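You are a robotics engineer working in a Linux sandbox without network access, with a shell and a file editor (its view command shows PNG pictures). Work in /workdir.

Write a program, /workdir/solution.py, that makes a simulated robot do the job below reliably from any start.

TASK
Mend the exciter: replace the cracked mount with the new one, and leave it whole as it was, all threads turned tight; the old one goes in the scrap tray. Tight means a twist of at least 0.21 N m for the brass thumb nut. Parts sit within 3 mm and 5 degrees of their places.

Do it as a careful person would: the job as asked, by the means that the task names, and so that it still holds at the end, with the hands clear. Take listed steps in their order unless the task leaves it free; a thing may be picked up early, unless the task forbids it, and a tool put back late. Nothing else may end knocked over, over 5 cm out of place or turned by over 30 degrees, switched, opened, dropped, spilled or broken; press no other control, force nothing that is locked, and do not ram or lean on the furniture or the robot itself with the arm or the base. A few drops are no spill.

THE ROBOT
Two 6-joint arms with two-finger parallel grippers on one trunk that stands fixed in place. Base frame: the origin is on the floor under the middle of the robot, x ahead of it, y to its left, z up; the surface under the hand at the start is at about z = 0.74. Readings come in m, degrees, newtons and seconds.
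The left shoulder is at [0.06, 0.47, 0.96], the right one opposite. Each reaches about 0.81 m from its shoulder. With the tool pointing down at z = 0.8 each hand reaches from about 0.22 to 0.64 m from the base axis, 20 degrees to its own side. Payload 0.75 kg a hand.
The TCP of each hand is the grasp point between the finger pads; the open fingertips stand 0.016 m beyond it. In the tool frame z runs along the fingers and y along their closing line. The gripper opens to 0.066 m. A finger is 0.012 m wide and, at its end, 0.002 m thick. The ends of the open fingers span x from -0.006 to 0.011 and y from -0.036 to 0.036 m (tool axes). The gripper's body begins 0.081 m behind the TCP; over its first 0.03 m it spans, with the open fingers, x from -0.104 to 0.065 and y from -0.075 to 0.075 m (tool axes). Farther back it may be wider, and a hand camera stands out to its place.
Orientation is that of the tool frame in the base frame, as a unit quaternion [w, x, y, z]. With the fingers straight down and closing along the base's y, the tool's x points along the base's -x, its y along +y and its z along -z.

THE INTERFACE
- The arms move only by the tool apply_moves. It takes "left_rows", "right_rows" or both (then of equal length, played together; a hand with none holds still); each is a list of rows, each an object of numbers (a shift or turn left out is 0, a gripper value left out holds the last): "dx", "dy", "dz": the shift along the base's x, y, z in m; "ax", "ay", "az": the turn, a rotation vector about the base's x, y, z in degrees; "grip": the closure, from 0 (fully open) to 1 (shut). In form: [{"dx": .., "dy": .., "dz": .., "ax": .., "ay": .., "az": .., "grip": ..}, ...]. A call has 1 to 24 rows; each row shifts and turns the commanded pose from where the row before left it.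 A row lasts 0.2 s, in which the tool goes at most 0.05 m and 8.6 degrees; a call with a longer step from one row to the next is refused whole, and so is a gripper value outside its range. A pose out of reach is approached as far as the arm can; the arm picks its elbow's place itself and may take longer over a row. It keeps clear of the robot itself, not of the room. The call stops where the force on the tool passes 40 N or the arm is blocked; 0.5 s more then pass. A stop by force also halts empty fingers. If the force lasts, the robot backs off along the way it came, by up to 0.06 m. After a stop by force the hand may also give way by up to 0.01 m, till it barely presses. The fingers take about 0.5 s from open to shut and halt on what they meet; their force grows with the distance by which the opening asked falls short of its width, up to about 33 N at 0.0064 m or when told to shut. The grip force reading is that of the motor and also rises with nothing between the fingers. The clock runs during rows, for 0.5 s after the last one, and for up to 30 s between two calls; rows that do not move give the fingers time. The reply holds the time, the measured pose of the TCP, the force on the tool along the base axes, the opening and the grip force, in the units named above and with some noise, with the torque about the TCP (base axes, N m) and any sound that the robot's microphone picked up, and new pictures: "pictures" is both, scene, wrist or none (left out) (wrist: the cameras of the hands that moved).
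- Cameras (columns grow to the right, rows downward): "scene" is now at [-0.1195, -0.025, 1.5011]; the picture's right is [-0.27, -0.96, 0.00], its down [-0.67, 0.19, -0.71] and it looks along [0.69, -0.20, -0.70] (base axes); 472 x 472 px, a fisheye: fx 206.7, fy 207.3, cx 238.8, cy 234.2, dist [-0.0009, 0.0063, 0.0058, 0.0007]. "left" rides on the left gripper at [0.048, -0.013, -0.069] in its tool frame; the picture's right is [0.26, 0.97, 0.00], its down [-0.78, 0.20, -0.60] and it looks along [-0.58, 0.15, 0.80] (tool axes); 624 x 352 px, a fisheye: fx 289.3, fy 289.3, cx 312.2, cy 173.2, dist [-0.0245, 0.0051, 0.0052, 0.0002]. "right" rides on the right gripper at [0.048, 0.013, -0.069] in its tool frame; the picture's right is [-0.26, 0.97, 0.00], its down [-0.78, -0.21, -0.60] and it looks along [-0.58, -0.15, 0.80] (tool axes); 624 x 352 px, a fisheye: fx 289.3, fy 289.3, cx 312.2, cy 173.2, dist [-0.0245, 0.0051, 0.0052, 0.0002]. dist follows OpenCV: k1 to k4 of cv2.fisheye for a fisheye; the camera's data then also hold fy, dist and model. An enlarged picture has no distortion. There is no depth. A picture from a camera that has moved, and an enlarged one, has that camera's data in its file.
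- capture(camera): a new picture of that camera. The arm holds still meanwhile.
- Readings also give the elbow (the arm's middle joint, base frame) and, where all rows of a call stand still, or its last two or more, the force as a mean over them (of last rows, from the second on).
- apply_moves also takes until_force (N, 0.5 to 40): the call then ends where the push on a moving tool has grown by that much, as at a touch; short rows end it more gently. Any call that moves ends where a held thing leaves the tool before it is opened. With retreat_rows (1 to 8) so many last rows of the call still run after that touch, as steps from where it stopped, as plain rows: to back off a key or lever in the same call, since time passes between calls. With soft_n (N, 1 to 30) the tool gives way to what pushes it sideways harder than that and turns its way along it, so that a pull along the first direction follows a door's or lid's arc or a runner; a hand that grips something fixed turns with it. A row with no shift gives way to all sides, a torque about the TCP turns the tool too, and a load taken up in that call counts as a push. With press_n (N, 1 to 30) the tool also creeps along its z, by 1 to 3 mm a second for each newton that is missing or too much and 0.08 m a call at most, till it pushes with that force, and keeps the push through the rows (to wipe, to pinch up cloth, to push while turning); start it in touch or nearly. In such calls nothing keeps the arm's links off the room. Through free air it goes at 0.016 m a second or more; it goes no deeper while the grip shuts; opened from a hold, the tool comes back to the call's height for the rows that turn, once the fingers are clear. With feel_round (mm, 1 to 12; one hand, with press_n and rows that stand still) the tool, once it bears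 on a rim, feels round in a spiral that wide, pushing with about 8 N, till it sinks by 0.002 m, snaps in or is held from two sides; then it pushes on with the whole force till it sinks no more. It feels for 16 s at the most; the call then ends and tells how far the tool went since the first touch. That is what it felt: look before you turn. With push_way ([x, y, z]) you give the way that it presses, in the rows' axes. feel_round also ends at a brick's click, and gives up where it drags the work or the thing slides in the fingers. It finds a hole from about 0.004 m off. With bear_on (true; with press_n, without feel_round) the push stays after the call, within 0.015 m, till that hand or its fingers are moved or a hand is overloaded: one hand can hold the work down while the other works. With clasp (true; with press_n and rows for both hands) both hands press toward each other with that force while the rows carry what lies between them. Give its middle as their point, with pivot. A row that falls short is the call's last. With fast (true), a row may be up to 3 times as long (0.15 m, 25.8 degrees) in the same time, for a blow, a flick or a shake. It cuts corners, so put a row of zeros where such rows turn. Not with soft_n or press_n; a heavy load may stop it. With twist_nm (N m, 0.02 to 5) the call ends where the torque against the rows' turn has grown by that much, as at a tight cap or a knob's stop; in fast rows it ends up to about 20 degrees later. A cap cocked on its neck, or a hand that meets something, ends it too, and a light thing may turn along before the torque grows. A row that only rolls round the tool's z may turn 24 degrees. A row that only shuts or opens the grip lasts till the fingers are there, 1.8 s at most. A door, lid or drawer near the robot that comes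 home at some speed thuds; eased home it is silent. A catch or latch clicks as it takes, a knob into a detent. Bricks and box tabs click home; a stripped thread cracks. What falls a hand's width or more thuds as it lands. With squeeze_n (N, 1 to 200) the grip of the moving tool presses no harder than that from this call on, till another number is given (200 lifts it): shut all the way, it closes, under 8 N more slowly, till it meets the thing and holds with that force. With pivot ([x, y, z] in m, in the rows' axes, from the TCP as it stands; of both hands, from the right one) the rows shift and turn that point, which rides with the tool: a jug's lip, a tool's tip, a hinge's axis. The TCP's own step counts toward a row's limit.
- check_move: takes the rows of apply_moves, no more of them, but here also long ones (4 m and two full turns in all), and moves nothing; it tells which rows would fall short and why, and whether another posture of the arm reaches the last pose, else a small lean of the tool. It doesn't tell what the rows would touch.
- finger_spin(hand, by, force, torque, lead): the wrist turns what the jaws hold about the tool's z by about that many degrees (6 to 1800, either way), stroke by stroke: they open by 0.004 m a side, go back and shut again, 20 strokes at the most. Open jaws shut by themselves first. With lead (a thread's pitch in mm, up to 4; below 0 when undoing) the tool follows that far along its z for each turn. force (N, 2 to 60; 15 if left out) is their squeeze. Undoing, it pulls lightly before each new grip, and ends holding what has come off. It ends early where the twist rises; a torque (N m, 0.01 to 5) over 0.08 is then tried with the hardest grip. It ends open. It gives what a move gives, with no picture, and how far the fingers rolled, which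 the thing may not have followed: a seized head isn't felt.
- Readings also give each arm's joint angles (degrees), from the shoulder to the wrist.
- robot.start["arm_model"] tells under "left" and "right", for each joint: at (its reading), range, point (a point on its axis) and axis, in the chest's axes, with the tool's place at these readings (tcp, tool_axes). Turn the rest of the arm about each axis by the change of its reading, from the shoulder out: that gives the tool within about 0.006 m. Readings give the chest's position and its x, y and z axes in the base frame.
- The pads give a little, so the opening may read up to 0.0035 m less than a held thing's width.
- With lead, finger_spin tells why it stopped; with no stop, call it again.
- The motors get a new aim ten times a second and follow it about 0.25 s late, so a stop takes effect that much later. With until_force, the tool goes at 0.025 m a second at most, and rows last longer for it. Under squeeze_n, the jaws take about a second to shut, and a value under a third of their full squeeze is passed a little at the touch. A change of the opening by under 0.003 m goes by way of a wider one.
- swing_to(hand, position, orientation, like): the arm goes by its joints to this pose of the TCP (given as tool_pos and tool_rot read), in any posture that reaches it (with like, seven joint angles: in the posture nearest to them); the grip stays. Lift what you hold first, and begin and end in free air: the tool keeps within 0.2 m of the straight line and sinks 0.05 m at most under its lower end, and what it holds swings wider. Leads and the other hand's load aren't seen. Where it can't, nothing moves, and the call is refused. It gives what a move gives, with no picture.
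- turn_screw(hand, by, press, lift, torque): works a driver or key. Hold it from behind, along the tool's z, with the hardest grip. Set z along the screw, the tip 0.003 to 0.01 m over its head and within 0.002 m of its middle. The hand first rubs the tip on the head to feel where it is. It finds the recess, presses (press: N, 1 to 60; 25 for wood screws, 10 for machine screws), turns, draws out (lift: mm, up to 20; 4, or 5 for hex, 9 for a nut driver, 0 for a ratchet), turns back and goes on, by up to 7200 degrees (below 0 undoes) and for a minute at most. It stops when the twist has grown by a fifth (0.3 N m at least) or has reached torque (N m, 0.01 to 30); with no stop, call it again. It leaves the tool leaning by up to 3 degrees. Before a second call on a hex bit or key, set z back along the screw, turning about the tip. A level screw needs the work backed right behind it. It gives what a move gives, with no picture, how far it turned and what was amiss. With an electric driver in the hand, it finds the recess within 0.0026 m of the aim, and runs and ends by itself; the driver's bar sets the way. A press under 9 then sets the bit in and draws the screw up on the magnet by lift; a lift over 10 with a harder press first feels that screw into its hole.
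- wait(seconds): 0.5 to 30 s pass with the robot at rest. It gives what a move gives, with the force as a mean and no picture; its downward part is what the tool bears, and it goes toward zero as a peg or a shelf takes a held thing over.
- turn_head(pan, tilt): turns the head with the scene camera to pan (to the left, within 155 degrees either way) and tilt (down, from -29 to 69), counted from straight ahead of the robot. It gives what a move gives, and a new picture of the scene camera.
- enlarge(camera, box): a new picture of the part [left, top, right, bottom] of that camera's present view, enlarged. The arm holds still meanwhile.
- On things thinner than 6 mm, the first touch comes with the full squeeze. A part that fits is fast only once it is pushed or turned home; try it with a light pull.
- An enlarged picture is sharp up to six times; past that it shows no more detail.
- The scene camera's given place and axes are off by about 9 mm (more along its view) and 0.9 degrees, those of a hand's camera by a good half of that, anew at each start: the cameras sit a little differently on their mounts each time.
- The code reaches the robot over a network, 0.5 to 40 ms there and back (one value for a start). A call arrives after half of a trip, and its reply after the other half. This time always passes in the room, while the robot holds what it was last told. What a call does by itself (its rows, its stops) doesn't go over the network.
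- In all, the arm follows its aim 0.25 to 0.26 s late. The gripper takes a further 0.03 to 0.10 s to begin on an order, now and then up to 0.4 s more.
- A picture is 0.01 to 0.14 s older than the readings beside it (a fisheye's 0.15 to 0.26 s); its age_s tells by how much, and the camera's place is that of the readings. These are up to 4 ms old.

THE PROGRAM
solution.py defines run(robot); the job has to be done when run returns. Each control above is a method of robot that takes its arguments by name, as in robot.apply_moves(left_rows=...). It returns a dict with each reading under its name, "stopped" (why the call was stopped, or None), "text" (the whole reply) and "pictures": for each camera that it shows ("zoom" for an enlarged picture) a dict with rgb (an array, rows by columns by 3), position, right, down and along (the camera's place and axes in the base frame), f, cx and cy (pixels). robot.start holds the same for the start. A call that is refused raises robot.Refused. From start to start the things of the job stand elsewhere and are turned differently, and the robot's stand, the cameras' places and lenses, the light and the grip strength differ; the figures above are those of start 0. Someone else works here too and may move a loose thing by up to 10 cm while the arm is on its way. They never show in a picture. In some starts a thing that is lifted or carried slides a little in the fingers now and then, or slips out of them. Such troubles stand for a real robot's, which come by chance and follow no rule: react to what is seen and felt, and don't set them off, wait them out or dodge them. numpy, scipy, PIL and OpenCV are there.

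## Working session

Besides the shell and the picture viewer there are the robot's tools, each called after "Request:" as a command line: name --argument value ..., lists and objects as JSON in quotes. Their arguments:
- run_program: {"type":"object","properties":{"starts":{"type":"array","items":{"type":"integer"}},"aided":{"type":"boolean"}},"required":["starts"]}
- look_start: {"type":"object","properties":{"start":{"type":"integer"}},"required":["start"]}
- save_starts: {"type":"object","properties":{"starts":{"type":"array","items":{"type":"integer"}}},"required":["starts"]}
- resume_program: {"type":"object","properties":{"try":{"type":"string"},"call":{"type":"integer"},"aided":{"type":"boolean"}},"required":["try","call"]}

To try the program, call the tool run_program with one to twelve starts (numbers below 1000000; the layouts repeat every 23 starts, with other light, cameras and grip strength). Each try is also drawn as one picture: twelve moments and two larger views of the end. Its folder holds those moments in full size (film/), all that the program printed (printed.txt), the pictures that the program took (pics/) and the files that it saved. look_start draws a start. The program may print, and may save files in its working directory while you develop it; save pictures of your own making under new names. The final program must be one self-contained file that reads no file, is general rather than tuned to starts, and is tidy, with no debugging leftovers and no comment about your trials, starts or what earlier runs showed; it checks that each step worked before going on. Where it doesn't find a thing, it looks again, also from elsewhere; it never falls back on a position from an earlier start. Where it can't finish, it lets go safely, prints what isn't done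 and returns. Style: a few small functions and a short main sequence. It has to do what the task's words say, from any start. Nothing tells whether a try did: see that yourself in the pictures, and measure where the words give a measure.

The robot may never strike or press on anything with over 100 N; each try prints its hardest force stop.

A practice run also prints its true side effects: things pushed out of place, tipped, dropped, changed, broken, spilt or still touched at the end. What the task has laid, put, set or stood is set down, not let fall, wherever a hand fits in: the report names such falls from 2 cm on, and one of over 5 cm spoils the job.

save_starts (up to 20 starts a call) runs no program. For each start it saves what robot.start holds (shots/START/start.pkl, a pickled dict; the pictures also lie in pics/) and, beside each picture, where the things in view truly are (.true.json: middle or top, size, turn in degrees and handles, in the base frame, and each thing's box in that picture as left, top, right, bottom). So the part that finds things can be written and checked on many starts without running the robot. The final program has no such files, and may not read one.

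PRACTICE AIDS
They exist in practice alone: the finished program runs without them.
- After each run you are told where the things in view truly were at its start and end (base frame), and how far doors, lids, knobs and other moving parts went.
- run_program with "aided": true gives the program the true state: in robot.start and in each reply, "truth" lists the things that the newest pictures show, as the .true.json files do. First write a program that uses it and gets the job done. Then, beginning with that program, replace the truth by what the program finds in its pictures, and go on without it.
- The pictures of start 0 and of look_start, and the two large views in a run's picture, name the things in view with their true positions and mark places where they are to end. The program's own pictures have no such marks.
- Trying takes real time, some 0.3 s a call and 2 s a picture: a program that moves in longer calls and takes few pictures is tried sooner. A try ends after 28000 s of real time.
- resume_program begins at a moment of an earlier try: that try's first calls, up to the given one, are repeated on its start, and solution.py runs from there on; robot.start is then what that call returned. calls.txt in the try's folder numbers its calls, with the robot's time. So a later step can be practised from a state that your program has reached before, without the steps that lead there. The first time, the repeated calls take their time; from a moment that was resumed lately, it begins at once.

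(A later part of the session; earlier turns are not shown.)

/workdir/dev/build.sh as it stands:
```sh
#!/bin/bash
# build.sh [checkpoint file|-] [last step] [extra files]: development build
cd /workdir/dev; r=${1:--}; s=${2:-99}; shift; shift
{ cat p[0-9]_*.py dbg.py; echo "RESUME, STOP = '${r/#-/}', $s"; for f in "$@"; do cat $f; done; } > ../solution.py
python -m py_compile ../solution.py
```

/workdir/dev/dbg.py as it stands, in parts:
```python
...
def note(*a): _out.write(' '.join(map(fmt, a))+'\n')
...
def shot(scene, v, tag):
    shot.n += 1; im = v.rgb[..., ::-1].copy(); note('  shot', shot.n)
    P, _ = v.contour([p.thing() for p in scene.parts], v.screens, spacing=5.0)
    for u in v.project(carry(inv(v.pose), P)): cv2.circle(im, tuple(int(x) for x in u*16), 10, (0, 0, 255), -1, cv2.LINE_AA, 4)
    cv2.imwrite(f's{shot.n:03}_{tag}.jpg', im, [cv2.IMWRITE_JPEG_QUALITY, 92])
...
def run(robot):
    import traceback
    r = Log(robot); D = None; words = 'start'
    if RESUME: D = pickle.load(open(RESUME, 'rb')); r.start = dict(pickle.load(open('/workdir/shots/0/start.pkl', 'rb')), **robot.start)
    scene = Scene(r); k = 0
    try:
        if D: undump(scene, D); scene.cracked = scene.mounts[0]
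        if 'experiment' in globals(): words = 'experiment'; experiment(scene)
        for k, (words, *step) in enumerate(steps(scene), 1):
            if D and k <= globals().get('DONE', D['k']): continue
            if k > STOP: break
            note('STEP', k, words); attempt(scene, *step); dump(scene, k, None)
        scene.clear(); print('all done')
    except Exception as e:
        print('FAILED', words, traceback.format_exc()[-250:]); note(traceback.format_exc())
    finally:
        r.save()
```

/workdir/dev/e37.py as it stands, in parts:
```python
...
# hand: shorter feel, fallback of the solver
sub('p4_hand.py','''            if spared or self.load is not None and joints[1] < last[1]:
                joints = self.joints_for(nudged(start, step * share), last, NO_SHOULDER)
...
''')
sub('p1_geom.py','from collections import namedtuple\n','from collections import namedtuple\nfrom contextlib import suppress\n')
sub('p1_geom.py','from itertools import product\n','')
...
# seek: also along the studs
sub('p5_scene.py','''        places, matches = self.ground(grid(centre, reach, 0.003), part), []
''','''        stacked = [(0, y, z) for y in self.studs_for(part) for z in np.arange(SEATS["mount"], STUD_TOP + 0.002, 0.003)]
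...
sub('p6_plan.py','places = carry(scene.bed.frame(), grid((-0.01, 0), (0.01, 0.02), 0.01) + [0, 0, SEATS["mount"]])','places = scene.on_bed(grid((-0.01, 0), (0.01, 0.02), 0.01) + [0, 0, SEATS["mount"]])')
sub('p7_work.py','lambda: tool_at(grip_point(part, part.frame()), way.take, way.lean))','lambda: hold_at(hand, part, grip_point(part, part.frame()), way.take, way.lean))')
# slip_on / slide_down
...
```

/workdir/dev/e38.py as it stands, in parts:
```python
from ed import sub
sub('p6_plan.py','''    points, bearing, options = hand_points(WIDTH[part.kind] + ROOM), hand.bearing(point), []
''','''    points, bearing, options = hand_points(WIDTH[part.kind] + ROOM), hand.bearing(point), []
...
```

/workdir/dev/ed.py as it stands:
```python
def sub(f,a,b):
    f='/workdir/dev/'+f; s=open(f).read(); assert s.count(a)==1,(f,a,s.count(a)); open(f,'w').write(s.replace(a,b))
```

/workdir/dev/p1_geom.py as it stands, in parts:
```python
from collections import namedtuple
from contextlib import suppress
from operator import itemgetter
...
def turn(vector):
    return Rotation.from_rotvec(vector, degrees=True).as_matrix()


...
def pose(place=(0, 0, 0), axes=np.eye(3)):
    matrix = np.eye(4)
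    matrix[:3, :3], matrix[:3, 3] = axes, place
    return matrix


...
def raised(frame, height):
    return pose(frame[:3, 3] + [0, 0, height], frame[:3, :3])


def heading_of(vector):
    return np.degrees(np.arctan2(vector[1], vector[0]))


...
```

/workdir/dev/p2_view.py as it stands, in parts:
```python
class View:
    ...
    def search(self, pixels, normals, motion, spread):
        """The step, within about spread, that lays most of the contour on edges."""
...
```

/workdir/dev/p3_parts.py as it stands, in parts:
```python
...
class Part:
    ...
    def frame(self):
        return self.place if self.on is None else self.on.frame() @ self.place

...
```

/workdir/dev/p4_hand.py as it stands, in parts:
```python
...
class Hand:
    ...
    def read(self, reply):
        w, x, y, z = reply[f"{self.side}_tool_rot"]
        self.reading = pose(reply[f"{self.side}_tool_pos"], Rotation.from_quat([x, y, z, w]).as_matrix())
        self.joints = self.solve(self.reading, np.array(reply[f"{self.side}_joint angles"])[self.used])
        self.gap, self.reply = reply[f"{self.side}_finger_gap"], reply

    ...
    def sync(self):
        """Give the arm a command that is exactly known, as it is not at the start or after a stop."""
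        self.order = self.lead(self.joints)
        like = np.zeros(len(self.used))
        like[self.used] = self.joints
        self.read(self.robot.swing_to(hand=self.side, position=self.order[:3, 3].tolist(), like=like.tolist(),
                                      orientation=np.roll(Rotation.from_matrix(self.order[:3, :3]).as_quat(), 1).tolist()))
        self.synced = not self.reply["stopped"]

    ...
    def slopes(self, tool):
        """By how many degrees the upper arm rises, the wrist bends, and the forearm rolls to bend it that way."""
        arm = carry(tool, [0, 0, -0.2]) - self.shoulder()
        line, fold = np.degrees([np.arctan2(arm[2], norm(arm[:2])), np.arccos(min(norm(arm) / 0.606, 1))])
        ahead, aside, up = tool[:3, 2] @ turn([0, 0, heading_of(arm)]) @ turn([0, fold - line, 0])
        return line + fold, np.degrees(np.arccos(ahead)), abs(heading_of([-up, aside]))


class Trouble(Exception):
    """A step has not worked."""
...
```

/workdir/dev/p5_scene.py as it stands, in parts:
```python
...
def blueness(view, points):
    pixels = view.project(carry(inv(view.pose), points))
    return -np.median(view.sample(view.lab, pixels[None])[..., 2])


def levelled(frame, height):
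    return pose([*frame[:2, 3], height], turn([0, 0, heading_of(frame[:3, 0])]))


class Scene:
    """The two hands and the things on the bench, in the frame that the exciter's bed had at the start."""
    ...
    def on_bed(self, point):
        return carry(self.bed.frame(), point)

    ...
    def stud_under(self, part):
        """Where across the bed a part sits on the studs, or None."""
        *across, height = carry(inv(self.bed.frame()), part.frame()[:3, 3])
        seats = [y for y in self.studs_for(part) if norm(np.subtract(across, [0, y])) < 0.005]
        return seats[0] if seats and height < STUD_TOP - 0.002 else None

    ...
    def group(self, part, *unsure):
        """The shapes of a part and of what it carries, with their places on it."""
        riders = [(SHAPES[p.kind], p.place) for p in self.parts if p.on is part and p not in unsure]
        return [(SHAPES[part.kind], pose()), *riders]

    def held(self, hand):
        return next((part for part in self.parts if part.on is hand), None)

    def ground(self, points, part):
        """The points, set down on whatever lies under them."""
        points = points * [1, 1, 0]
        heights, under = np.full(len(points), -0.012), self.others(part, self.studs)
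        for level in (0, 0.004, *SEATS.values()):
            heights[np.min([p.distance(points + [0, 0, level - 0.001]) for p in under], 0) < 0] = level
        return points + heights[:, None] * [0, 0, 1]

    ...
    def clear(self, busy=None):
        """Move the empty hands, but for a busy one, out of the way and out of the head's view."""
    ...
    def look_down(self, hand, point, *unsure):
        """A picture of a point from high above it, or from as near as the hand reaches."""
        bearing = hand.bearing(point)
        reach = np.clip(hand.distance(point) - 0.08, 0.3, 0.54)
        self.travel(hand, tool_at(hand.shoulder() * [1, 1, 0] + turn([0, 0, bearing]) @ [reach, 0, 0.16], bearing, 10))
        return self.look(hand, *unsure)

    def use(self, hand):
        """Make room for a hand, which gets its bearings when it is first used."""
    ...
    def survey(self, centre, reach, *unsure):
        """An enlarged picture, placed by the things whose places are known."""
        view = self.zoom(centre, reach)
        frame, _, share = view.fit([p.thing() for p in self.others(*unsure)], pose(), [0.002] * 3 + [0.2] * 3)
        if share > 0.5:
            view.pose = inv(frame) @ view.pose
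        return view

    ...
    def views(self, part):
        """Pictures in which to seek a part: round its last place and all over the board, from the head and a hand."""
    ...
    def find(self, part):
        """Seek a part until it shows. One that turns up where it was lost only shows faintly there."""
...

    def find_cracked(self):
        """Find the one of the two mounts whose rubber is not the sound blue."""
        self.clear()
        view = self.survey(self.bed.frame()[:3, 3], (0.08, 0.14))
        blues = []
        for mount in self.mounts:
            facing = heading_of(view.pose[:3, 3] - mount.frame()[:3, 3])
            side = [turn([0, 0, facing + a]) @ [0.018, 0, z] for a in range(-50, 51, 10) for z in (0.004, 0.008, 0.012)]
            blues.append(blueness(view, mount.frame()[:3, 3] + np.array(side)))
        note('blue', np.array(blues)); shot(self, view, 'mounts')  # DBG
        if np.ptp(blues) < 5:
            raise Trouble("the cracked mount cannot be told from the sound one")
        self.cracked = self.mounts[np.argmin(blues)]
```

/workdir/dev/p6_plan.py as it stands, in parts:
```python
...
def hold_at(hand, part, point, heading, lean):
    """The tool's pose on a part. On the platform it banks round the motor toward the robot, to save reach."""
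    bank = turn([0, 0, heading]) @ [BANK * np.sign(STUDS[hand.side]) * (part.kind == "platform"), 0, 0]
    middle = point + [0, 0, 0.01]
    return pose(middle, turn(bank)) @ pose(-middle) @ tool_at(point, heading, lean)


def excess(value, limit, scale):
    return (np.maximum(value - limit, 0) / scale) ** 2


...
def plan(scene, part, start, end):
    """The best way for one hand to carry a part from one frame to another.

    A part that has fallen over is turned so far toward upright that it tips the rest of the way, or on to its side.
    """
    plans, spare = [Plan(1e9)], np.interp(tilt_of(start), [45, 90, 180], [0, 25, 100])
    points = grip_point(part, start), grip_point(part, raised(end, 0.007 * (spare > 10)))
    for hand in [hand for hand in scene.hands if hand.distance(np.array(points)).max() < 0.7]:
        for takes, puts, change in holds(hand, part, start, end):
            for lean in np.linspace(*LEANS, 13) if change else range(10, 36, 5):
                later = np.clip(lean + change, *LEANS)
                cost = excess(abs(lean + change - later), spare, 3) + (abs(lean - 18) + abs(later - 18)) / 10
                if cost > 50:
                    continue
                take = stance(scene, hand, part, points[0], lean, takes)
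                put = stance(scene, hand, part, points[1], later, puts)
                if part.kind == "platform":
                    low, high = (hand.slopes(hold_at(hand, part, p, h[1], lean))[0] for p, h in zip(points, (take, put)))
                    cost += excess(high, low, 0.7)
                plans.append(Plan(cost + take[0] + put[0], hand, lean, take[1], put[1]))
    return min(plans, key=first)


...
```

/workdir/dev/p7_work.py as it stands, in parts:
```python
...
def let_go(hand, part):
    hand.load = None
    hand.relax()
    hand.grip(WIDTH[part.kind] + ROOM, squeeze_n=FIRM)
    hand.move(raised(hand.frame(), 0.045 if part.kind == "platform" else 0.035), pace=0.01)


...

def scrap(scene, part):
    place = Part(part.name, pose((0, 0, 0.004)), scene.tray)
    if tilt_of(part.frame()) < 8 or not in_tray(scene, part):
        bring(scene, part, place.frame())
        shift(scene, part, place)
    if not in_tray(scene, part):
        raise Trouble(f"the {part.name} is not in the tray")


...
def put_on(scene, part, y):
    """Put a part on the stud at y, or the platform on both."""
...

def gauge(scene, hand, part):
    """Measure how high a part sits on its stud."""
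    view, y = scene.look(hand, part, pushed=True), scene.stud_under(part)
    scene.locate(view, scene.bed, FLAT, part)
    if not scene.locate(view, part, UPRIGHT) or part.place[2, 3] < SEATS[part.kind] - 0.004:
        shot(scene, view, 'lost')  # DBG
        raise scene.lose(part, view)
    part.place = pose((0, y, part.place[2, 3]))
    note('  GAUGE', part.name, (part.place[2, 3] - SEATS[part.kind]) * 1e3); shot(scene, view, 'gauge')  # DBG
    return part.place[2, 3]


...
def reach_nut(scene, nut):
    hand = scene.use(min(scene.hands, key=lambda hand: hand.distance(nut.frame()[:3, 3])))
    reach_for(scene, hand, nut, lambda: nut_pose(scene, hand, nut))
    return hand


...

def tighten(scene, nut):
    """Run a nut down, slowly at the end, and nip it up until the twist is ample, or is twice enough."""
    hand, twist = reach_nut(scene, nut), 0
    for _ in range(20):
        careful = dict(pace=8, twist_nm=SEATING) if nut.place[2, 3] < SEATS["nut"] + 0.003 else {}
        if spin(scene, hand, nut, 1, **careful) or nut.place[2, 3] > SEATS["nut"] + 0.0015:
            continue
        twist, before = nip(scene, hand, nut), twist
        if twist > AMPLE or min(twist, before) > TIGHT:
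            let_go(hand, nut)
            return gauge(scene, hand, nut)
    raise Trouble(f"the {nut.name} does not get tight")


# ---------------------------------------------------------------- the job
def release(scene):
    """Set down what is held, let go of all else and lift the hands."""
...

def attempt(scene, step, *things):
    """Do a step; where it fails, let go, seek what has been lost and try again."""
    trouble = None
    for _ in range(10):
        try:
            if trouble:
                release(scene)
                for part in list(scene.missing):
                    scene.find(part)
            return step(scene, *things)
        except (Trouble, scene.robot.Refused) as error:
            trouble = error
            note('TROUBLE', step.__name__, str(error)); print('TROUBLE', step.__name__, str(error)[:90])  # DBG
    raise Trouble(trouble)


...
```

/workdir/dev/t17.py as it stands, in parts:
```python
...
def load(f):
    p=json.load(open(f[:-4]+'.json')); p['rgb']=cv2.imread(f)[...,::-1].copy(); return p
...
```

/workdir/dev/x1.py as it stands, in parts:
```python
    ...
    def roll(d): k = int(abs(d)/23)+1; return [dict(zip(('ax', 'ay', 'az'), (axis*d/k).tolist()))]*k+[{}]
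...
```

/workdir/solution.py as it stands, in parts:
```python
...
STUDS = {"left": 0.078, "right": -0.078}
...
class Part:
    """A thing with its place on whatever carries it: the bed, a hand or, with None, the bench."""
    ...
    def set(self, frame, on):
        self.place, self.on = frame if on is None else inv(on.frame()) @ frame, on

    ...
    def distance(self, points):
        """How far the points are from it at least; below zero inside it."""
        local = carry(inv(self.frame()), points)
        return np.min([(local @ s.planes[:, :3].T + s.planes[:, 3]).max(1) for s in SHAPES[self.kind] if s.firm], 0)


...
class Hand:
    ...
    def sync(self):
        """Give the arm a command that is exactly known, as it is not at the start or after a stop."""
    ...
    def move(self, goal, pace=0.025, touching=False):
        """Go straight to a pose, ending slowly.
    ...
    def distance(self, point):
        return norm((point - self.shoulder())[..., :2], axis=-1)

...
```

```bash
cd /workdir/runs; cat > ../dev/nips.py <<'EOF'
import re,sys,numpy as np
for d in sys.argv[1:]:
    L=open(d+'/notes.txt').read().split('\n'); seq=[]; y0=None
    for i,l in enumerate(L):
        m=re.match(r'\s*(gripped|nipped) (\S+)',l)
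        if m:
            t=re.search(r'nut \S+ (\S+)',L[i+1]) if 'TRUE' in L[i+1] else None
            y=float(t.group(1)) if t else np.nan
            if m.group(1)=='gripped': y0=y; seq=[]; side=m.group(2)
            else: seq.append('%d:%s'%(((y0-y+180)%360-180) if y==y and y0==y0 else -99,m.group(2)[1:]))
        if l.startswith('NIP'): print(d[4:],side,' '.join(seq))
EOF
python ../dev/nips.py 037_* 036_*
```

```text
start0 r 4:.18 9:.39
start0 r 4:.26 8:.36
start1 l 3:.25 8:.37
start1 r 4:.20 9:.27 11:.38
start12 l 4:.29 9:.35
start12 l 4:.13 9:.17 13:.19 14:.16 13:.11 13:0.00 13:0.02 15:.29
start12 l 4:.30 8:.38
start15 l 1:.21 5:.30 10:.37
start15 r 4:.29 9:.43
start16 l 0:.05 0:.20 4:.30 8:.38
start16 r 3:.23 8:.25 11:.35
start17 l 4:.21 4:.17 4:.08 4:.01 7:.28 12:.31 15:.35
start17 r 1:.18 5:.30 8:.36
start19 l 4:.21 9:.27 14:.36
start19 r 4:.23 8:.34
start3 l 4:.26 9:.34
start3 r 4:.28 8:.45
start4 l 5:.25 9:.34
start4 r 3:.29 8:.36
start5 l 5:.28 9:.36
start5 r 4:.31 8:.37
start6 l 5:.11 10:.12 15:.15 19:.17 23:.28 23:.19 24:.10 24:0.00
start6 l 3:.33
start6 r 4:.28 8:.41
start8 l 5:.16 10:.26 13:.35
start8 r 4:.15 8:.29 12:.24 12:.19 12:.10 12:.01 12:0.03 13:.28
start8 r 4:.42
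start1 l 3:.30 8:.38
start1 r 4:.22 8:.34
start13 l 4:.32 8:.40
start13 r 4:.24 8:.38
start14 l 5:.16 9:.20 14:.36
start14 r 4:.32 8:.39
start16 l 4:.29 8:.38
start16 r 4:.23 8:.35
start19 l 1:.01 1:0.06 3:.16 7:.18 12:.17 16:.33 20:.40
start19 r 4:.21 9:.22 12:.37
start2 l 4:.18 8:.31 11:.35
start2 r 4:.35
start33 l 4:.29 9:.43
start33 l 1:.14 4:.22 8:.28 12:.38
start7 l 5:.10 9:.24 13:.27 13:.19 13:.17 14:.09 14:0.04 14:.17
start7 l 3:.35
start7 r 0:.14 0:0.05 0:.17 4:.33 8:.38
start9 r 4:.32 9:.31 11:.34
start9 r 0:0.02 1:.11 4:.31 9:.31 13:.38
```

```bash
cd /workdir/runs; python - <<'EOF'
import pickle,numpy as np,re
for r,name in (('037_start16','mount'),('037_start1','top bush'),('037_start0','top bush'),('036_start13','brass thumb nut')):
    L=pickle.load(open(f'/workdir/runs/{r}/log.pkl','rb'))
    print(r,[ (m.group(1),m.group(2)) for m in re.finditer(r'CHECKPOINT (\d+) calls (\d+)',open(r+'/notes.txt').read())][8:15])
    seen={}
    for i,(n,kw,o) in enumerate(L):
        for t in o.get('truth') or []:
            if t['name']==name and t['centre'][2]<0.77 and t['centre'][1]>0:
                p=tuple(int(x) for x in np.round(np.array(t['centre'][:2])*100))
                seen.setdefault(p,[i,i])[1]=i
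    print('   ',seen)
EOF
```

```text
037_start16 [('9', '350'), ('10', '397'), ('11', '443'), ('12', '482'), ('13', '511'), ('14', '548'), ('15', '638')]
    {(38, 30): [0, 401], (34, 39): [402, 420]}
037_start1 [('9', '299'), ('10', '348'), ('11', '401'), ('12', '437'), ('13', '478'), ('14', '508'), ('15', '593')]
    {(47, 26): [270, 395], (44, 18): [441, 456]}
037_start0 [('9', '374'), ('10', '399'), ('11', '465'), ('12', '503'), ('13', '548'), ('14', '578'), ('15', '711')]
    {(55, 14): [341, 508], (64, 16): [509, 525]}
036_start13 [('9', '326'), ('10', '373'), ('11', '426'), ('12', '460'), ('13', '494'), ('14', '534'), ('15', '636')]
    {(48, 19): [273, 273], (48, 20): [274, 399], (52, 24): [400, 514]}
```

```bash
cd /workdir/runs; grep -h '^blue' 03[67]_*/notes.txt | tr '\n' ' '; echo; grep -h '^exciter\|^cal' 03[67]_*/notes.txt | awk '{print $1, $NF}' | sort | tr '\n' ' '; echo; head -c 1500 037_start8/calls.txt; echo; grep -h 'bed hidden' 037_*/notes.txt | wc -l; grep -h '^look' 037_*/notes.txt | awk '{ if ($NF<0.45) a++; else if ($NF<0.55) b++; else c++} END {print a,b,c}'; grep -h 'locate' 037_*/notes.txt | awk '{k=($2=="left"||$2=="right"||$2=="new")?$3:$2; n[k]++; if ($NF<0.45) a[k]++; else if ($NF<0.58) b[k]++} END {for (k in n) print k, n[k], a[k]+0, b[k]+0}'
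```

```text
blue [-12.1 25.7] blue [-9.5 29.3] blue [-13.6 32.7] blue [-13.8 29.2] blue [-11.7 22.5] blue [-8.9 22.5] blue [-14.2 32.2] blue [-14.5 29.4] blue [-13.4 28.3] blue [-13.7 31.2] blue [-9.8 26.3] blue [-12.7 25.9] blue [-7.3 25.5] blue [-14.7 31.2] blue [-13.8 29.4] blue [-11.4 31.6] blue [-11.9 22.6] blue [-16.3 33.3] blue [-14.6 28.9] blue [-12.3 27.9] blue [-13.8 27.8] blue [-13.4 33.6] 
cal 0.68 cal 0.75 cal 0.75 cal 0.76 cal 0.76 cal 0.76 cal 0.77 cal 0.77 cal 0.78 cal 0.79 cal 0.79 cal 0.80 cal 0.80 cal 0.80 cal 0.81 cal 0.81 cal 0.81 cal 0.82 cal 0.82 cal 0.82 cal 0.82 cal 0.82 cal 0.82 cal 0.82 cal 0.83 cal 0.83 cal 0.83 cal 0.83 cal 0.83 cal 0.83 cal 0.83 cal 0.83 cal 0.84 cal 0.84 cal 0.85 cal 0.85 cal 0.85 cal 0.85 cal 0.85 cal 0.85 cal 0.85 cal 0.85 cal 0.86 cal 0.87 exciter 0.74 exciter 0.77 exciter 0.77 exciter 0.77 exciter 0.78 exciter 0.78 exciter 0.79 exciter 0.79 exciter 0.79 exciter 0.79 exciter 0.79 exciter 0.79 exciter 0.79 exciter 0.80 exciter 0.80 exciter 0.80 exciter 0.81 exciter 0.81 exciter 0.81 exciter 0.81 exciter 0.81 exciter 0.81 
1 2.2 s apply_moves
2 5.4 s apply_moves
3 7.6 s apply_moves
4 11.0 s apply_moves
5 12.2 s turn_head
6 12.7 s enlarge
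7 14.9 s enlarge
8 22.8 s enlarge
9 29.8 s enlarge
10 32.9 s capture
11 34.1 s swing_to
12 39.1 s apply_moves
13 39.9 s apply_moves
14 42.3 s apply_moves
15 43.1 s swing_to
16 45.9 s apply_moves
17 46.6 s apply_moves
18 50.2 s apply_moves
19 50.9 s apply_moves
20 53.5 s apply_moves
21 55.5 s apply_moves
22 56.4 s apply_moves
23 57.4 s apply_moves
24 58.4 s apply_moves
25 59.3 s apply_moves
26 60.5 s apply_moves
27 63.0 s apply_moves
28 65.0 s apply_moves
29 67.5 s apply_moves
30 69.6 s apply_moves
31 72.2 s apply_moves
32 74.1 s apply_moves
33 76.7 s apply_moves
34 78.6 s apply_moves
35 79.6 s apply_moves
36 82.6 s apply_moves
37 84.5 s apply_moves
38 87.3 s apply_moves
39 88.9 s apply_moves
40 89.7 s apply_moves
41 93.5 s apply_moves
42 94.6 s apply_moves
43 97.6 s apply_moves
44 99.5 s apply_moves
45 100.5 s apply_moves
46 103.1 s apply_moves
47 105.1 s apply_moves
48 107.7 s apply_moves
49 109.6 s apply_moves
50 112.2 s apply_moves
51 114.3 s apply_moves
52 115.3 s apply_moves
53 117.8 s apply_moves
54 119.4 s apply_moves
55 120.2 s apply_moves
56 123.7 s apply_moves
57 126.3 s apply_moves
58 128.2 s apply_moves
59 129.2 s apply_moves
60 131.7 s apply_moves
61 133.7 s apply_moves
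62 136.2 s apply_moves
63 138.2 s apply_moves
64 140.8 s apply_moves
65 142.5 s apply_moves
66 145.1 s apply_moves
67 146.6 s apply_moves
68 147.4 s apply_moves
69 151.2 s apply_mov
75
1 1 1460
bed 1203 0 10
nut 558 0 0
platform 148 0 0
bush 269 4 3
mount 228 2 1
tray 12 0 0
```

```bash
cd /workdir/dev; mkdir -p bak037; cp p[0-9]_*.py dbg.py bak037/; cat > e39.py <<'EOF'
from ed import sub
s=open('p5_scene.py').read(); i=s.index('    def find_cracked(self):')
s=s[:i]+'''    def find_cracked(self):
        """Find the one of the two mounts whose rubber is not the sound blue."""
        for view, _, _ in self.views(self.bed):
            blues = [side_blueness(view, mount) for mount in self.mounts]
            note('blue', np.array(blues)); shot(self, view, 'mounts')  # DBG
            if min(blues) < 5 and max(blues) > 14:
                self.cracked = self.mounts[np.argmin(blues)]
                return
        raise Trouble("the cracked mount cannot be told from the sound one")
'''
open('p5_scene.py','w').write(s)
sub('p5_scene.py','''def levelled(''','''def side_blueness(view, mount):
    facing = heading_of(view.pose[:3, 3] - mount.frame()[:3, 3])
    side = [turn([0, 0, facing + a]) @ [0.018, 0, z] for a in range(-50, 51, 10) for z in (0.004, 0.008, 0.012)]
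    return blueness(view, mount.frame()[:3, 3] + np.array(side))


def levelled(''')
EOF
sed -n '/def views/,/def find(/p' p5_scene.py
```

```text
    def views(self, part):
        """Pictures in which to seek a part: round its last place and all over the board, from the head and a hand."""
        patches = [np.array([0, y, 0]) for y in (0.24, -0.24, 0)]
        if part.place is not None:
            patches.insert(0, part.frame()[:3, 3] * [1, 1, 0])
        if self.missing.get(part):
            yield self.missing[part], patches[0], (0.04, 0.04)
        self.clear()
        for centre in patches:
            yield self.survey(centre, (0.19, 0.17), part), centre, (0.17, 0.15)
        around = grid(patches[0], (0.05, 0.06), 0.1)
        for centre in [patches[0], *around, *grid((0.03, 0), (0.06, 0.24), 0.12)]:
            hand = min(self.hands, key=lambda hand: hand.distance(centre) - bool(self.held(hand)))
            yield self.look_down(self.use(hand), centre, part), centre, (0.08, 0.1)

    def find(self, part):
```

```bash
cd /workdir/dev; cat > e39.py <<'EOF'
from ed import sub
s=open('p5_scene.py').read(); i=s.index('    def find_cracked(self):')
s=s[:i]+'''    def find_cracked(self):
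        """Find the one of the two mounts whose rubber is not the sound blue, with the head or else with a hand."""
        middle = self.on_bed([0, 0, 0])
        self.clear()
        for hand in (None, self.nearest(middle)):
            view = self.look_down(self.use(hand), middle) if hand else self.survey(middle, (0.08, 0.14))
            blues = [side_blueness(view, mount) for mount in self.mounts]
            note('blue', np.array(blues)); shot(self, view, 'mounts')  # DBG
            if np.ptp(blues) > 15:
                self.cracked = self.mounts[np.argmin(blues)]
                return
        raise Trouble("the cracked mount cannot be told from the sound one")
'''
open('p5_scene.py','w').write(s)
sub('p5_scene.py','''def levelled(''','''def side_blueness(view, mount):
    facing = heading_of(view.pose[:3, 3] - mount.frame()[:3, 3])
    side = [turn([0, 0, facing + a]) @ [0.018, 0, z] for a in range(-50, 51, 10) for z in (0.004, 0.008, 0.012)]
    return blueness(view, mount.frame()[:3, 3] + np.array(side))


def levelled(''')
sub('p5_scene.py','''            hand = min(self.hands, key=lambda hand: hand.distance(centre) - bool(self.held(hand)))
            yield self.look_down(self.use(hand), centre, part), centre, (0.08, 0.1)
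''','''            yield self.look_down(self.use(self.nearest(centre)), centre, part), centre, (0.08, 0.1)
''')
sub('p5_scene.py','''    def ground(self''','''    def nearest(self, point):
        """The hand to use at a point: a busy one, or else the nearer one."""
        return min(self.hands, key=lambda hand: (not self.held(hand), hand.distance(point)))

    def ground(self''')
sub('p7_work.py','''    hand = scene.use(min(scene.hands, key=lambda hand: hand.distance(nut.frame()[:3, 3])))
''','''    hand = scene.use(scene.nearest(nut.frame()[:3, 3]))
''')
sub('p7_work.py','''def scrap(scene, part):
    place = Part(part.name, pose((0, 0, 0.004)), scene.tray)
''','''def scrap(scene):
    part, place = scene.cracked, Part("place", pose((0, 0, 0.004)), scene.tray)
''')
sub('p7_work.py','''def gauge(scene''','''def put_on_spare(scene):
    put_on(scene, scene.spare, list(STUDS.values())[scene.mounts.index(scene.cracked)])


def gauge(scene''')
sub('p7_work.py','''def tighten(scene, nut):
    """Run a nut down, slowly at the end, and nip it up until the twist is ample, or is twice enough."""
''','''def screw_on(scene, nut, y):
    """Put a nut on, run it down, slowly at the end, and nip it up until the twist is ample, or is twice enough."""
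    if scene.stud_under(nut) != y:
        put_on(scene, nut, y)
''')
sub('p7_work.py','''            let_go(hand, nut)
            return gauge(scene, hand, nut)
''','''            let_go(hand, nut)
            gauge(scene, hand, nut)
            print(f"The {nut.name} is tight: {twist:.2f} N m.")
            return
''')
s=open('p7_work.py').read(); i=s.index('def attempt(')
s=s[:i]+'''def give_up(scene):
    """Empty the hands, if need be by lowering what they hold on the spot, and take them away."""
    with suppress(Exception):
        release(scene)
    for hand in filter(scene.held, scene.hands):
        part = scene.held(hand)
        fall = part.frame()[2, 3] - scene.ground(part.frame()[None, :3, 3], part)[0, 2]
        with suppress(Exception):
            hand.sync()
            hand.move(raised(hand.frame(), -fall), pace=0.008, touching=True)
        with suppress(Exception):
            part.set(part.frame(), None)
            let_go(hand, part)
    with suppress(Exception):
        scene.clear()


def attempt(scene, words, step, *things):
    """Do a step; where it fails, let go, seek what has been lost and try again."""
    for again in range(10):
        try:
            if again:
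                release(scene)
                for part in list(scene.missing):
                    scene.find(part)
            return step(scene, *things)
        except (Trouble, scene.robot.Refused) as error:
            print(f"Could not {words}: {error}.")
            note('TROUBLE', step.__name__, str(error))  # DBG
    raise Trouble(f"trying to {words} fails again and again")


def steps(scene):
    """The job, step by step: what each one is, its function and what it works on."""
    stacks = list(zip(STUDS.values(), scene.nuts, scene.bushes))
    job = [("find the exciter", Scene.find_exciter)]
    job += [(f"find the {part.name}", Scene.find, part) for part in (scene.tray, scene.spare)]
    job += [(f"take off the {part.name}", take_off, part, y) for y, *stack in stacks[::-1] for part in stack]
    job += [("take off the platform", take_off, scene.platform, 0),
            ("find the cracked mount", Scene.find_cracked),
            ("put the cracked mount in the tray", scrap),
            ("put on the new mount", put_on_spare),
            ("put on the platform", put_on, scene.platform, 0)]
    for y, nut, bush in stacks:
        job += [(f"put on the {bush.name}", put_on, bush, y), (f"screw on the {nut.name}", screw_on, nut, y)]
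    return job + [("take the hands away", Scene.clear)]


def run(robot):
    scene = Scene(robot)
    job = steps(scene)
    try:
        while job:
            attempt(scene, *job[0])
            job.pop(0)
        print("The exciter is mended and the cracked mount is in the tray.")
    except Exception as error:
        give_up(scene)
        print(f"Stopped: {error}. Not done: {'; '.join(map(first, job))}.")
'''
open('p7_work.py','w').write(s)
sub('dbg.py',"note('STEP', k, words); attempt(scene, *step)","note('STEP', k, words); attempt(scene, words, *step)")
sub('dbg.py',"scene.clear(); print('all done')","print('all done')")
sub('p1_geom.py','from collections import namedtuple\n','''"""Mend the exciter: take it apart, swap the cracked mount for the new one and put it together again.

Things are found by fitting the edges of their shapes to the pictures. The arms read their poses only roughly, so each
hand corrects its own from what its camera sees of the things that are already known. Every step is checked in a
picture or by the twist on the wrist, and is tried again where it has not worked.
"""
from collections import namedtuple
''')
EOF
python e39.py; cat > final.sh <<'EOF'
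#!/bin/bash
cd /workdir/dev; cat p[0-9]_*.py | grep -v '# DBG$' > ../solution.py; python -m py_compile ../solution.py
EOF
chmod +x final.sh; ./final.sh; wc ../solution.py; awk 'length>120 {print FILENAME": "FNR": "length}' ../solution.py; grep -n 'note(\|shot(\|st(hand\|truth\|where(' ../solution.py | grep -v 'np.where'; python -m pyflakes ../solution.py 2>&1 | head; python -m pycodestyle --max-line-length=120 ../solution.py 2>&1 | head
```

```text
 1352  8159 66150 ../solution.py
../solution.py: 399: 123
../solution.py: 915: 121
python3.13: No module named pyflakes
python3.13: No module named pycodestyle
```

```bash
cd /workdir/dev; sed -n '399p;915p' ../solution.py; cat > e40.py <<'EOF'
from ed import sub
sub('p4_hand.py','''        self.read(self.robot.swing_to(hand=self.side, position=self.order[:3, 3].tolist(), like=like.tolist(),
                                      orientation=np.roll(Rotation.from_matrix(self.order[:3, :3]).as_quat(), 1).tolist()))
''','''        orientation = np.roll(Rotation.from_matrix(self.order[:3, :3]).as_quat(), 1)
        self.read(self.robot.swing_to(hand=self.side, position=self.order[:3, 3].tolist(),
                                      orientation=orientation.tolist(), like=like.tolist()))
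''')
sub('p6_plan.py','''                    low, high = (hand.slopes(hold_at(hand, part, p, h[1], lean))[0] for p, h in zip(points, (take, put)))
                    cost += excess(high, low, 0.7)
''','''                    tools = [hold_at(hand, part, point, way[1], lean) for point, way in zip(points, (take, put))]
                    cost += excess(hand.slopes(tools[1])[0], hand.slopes(tools[0])[0], 0.7)
''')
sub('dbg.py','def run(robot):\n    import traceback\n','''final_run = run
def run(robot):
    import traceback
    if os.getcwd().endswith('start118'):
        real = put
        def bad(scene, part, *a):
            if part.kind == 'bush': raise Trouble('test')
            return real(scene, part, *a)
        globals()['put'] = bad
        return final_run(robot)
''')
EOF
python e40.py; ./build.sh - 99; cp ../solution.py build038.txt; python -c "
print([ (s, s%23) for s in (118,101,102,103,104,105,106,107,108,110,111,125)])"
```

```text
                                      orientation=np.roll(Rotation.from_matrix(self.order[:3, :3]).as_quat(), 1).tolist()))
                    low, high = (hand.slopes(hold_at(hand, part, p, h[1], lean))[0] for p, h in zip(points, (take, put)))
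[(118, 3), (101, 9), (102, 10), (103, 11), (104, 12), (105, 13), (106, 14), (107, 15), (108, 16), (110, 18), (111, 19), (125, 10)]
```

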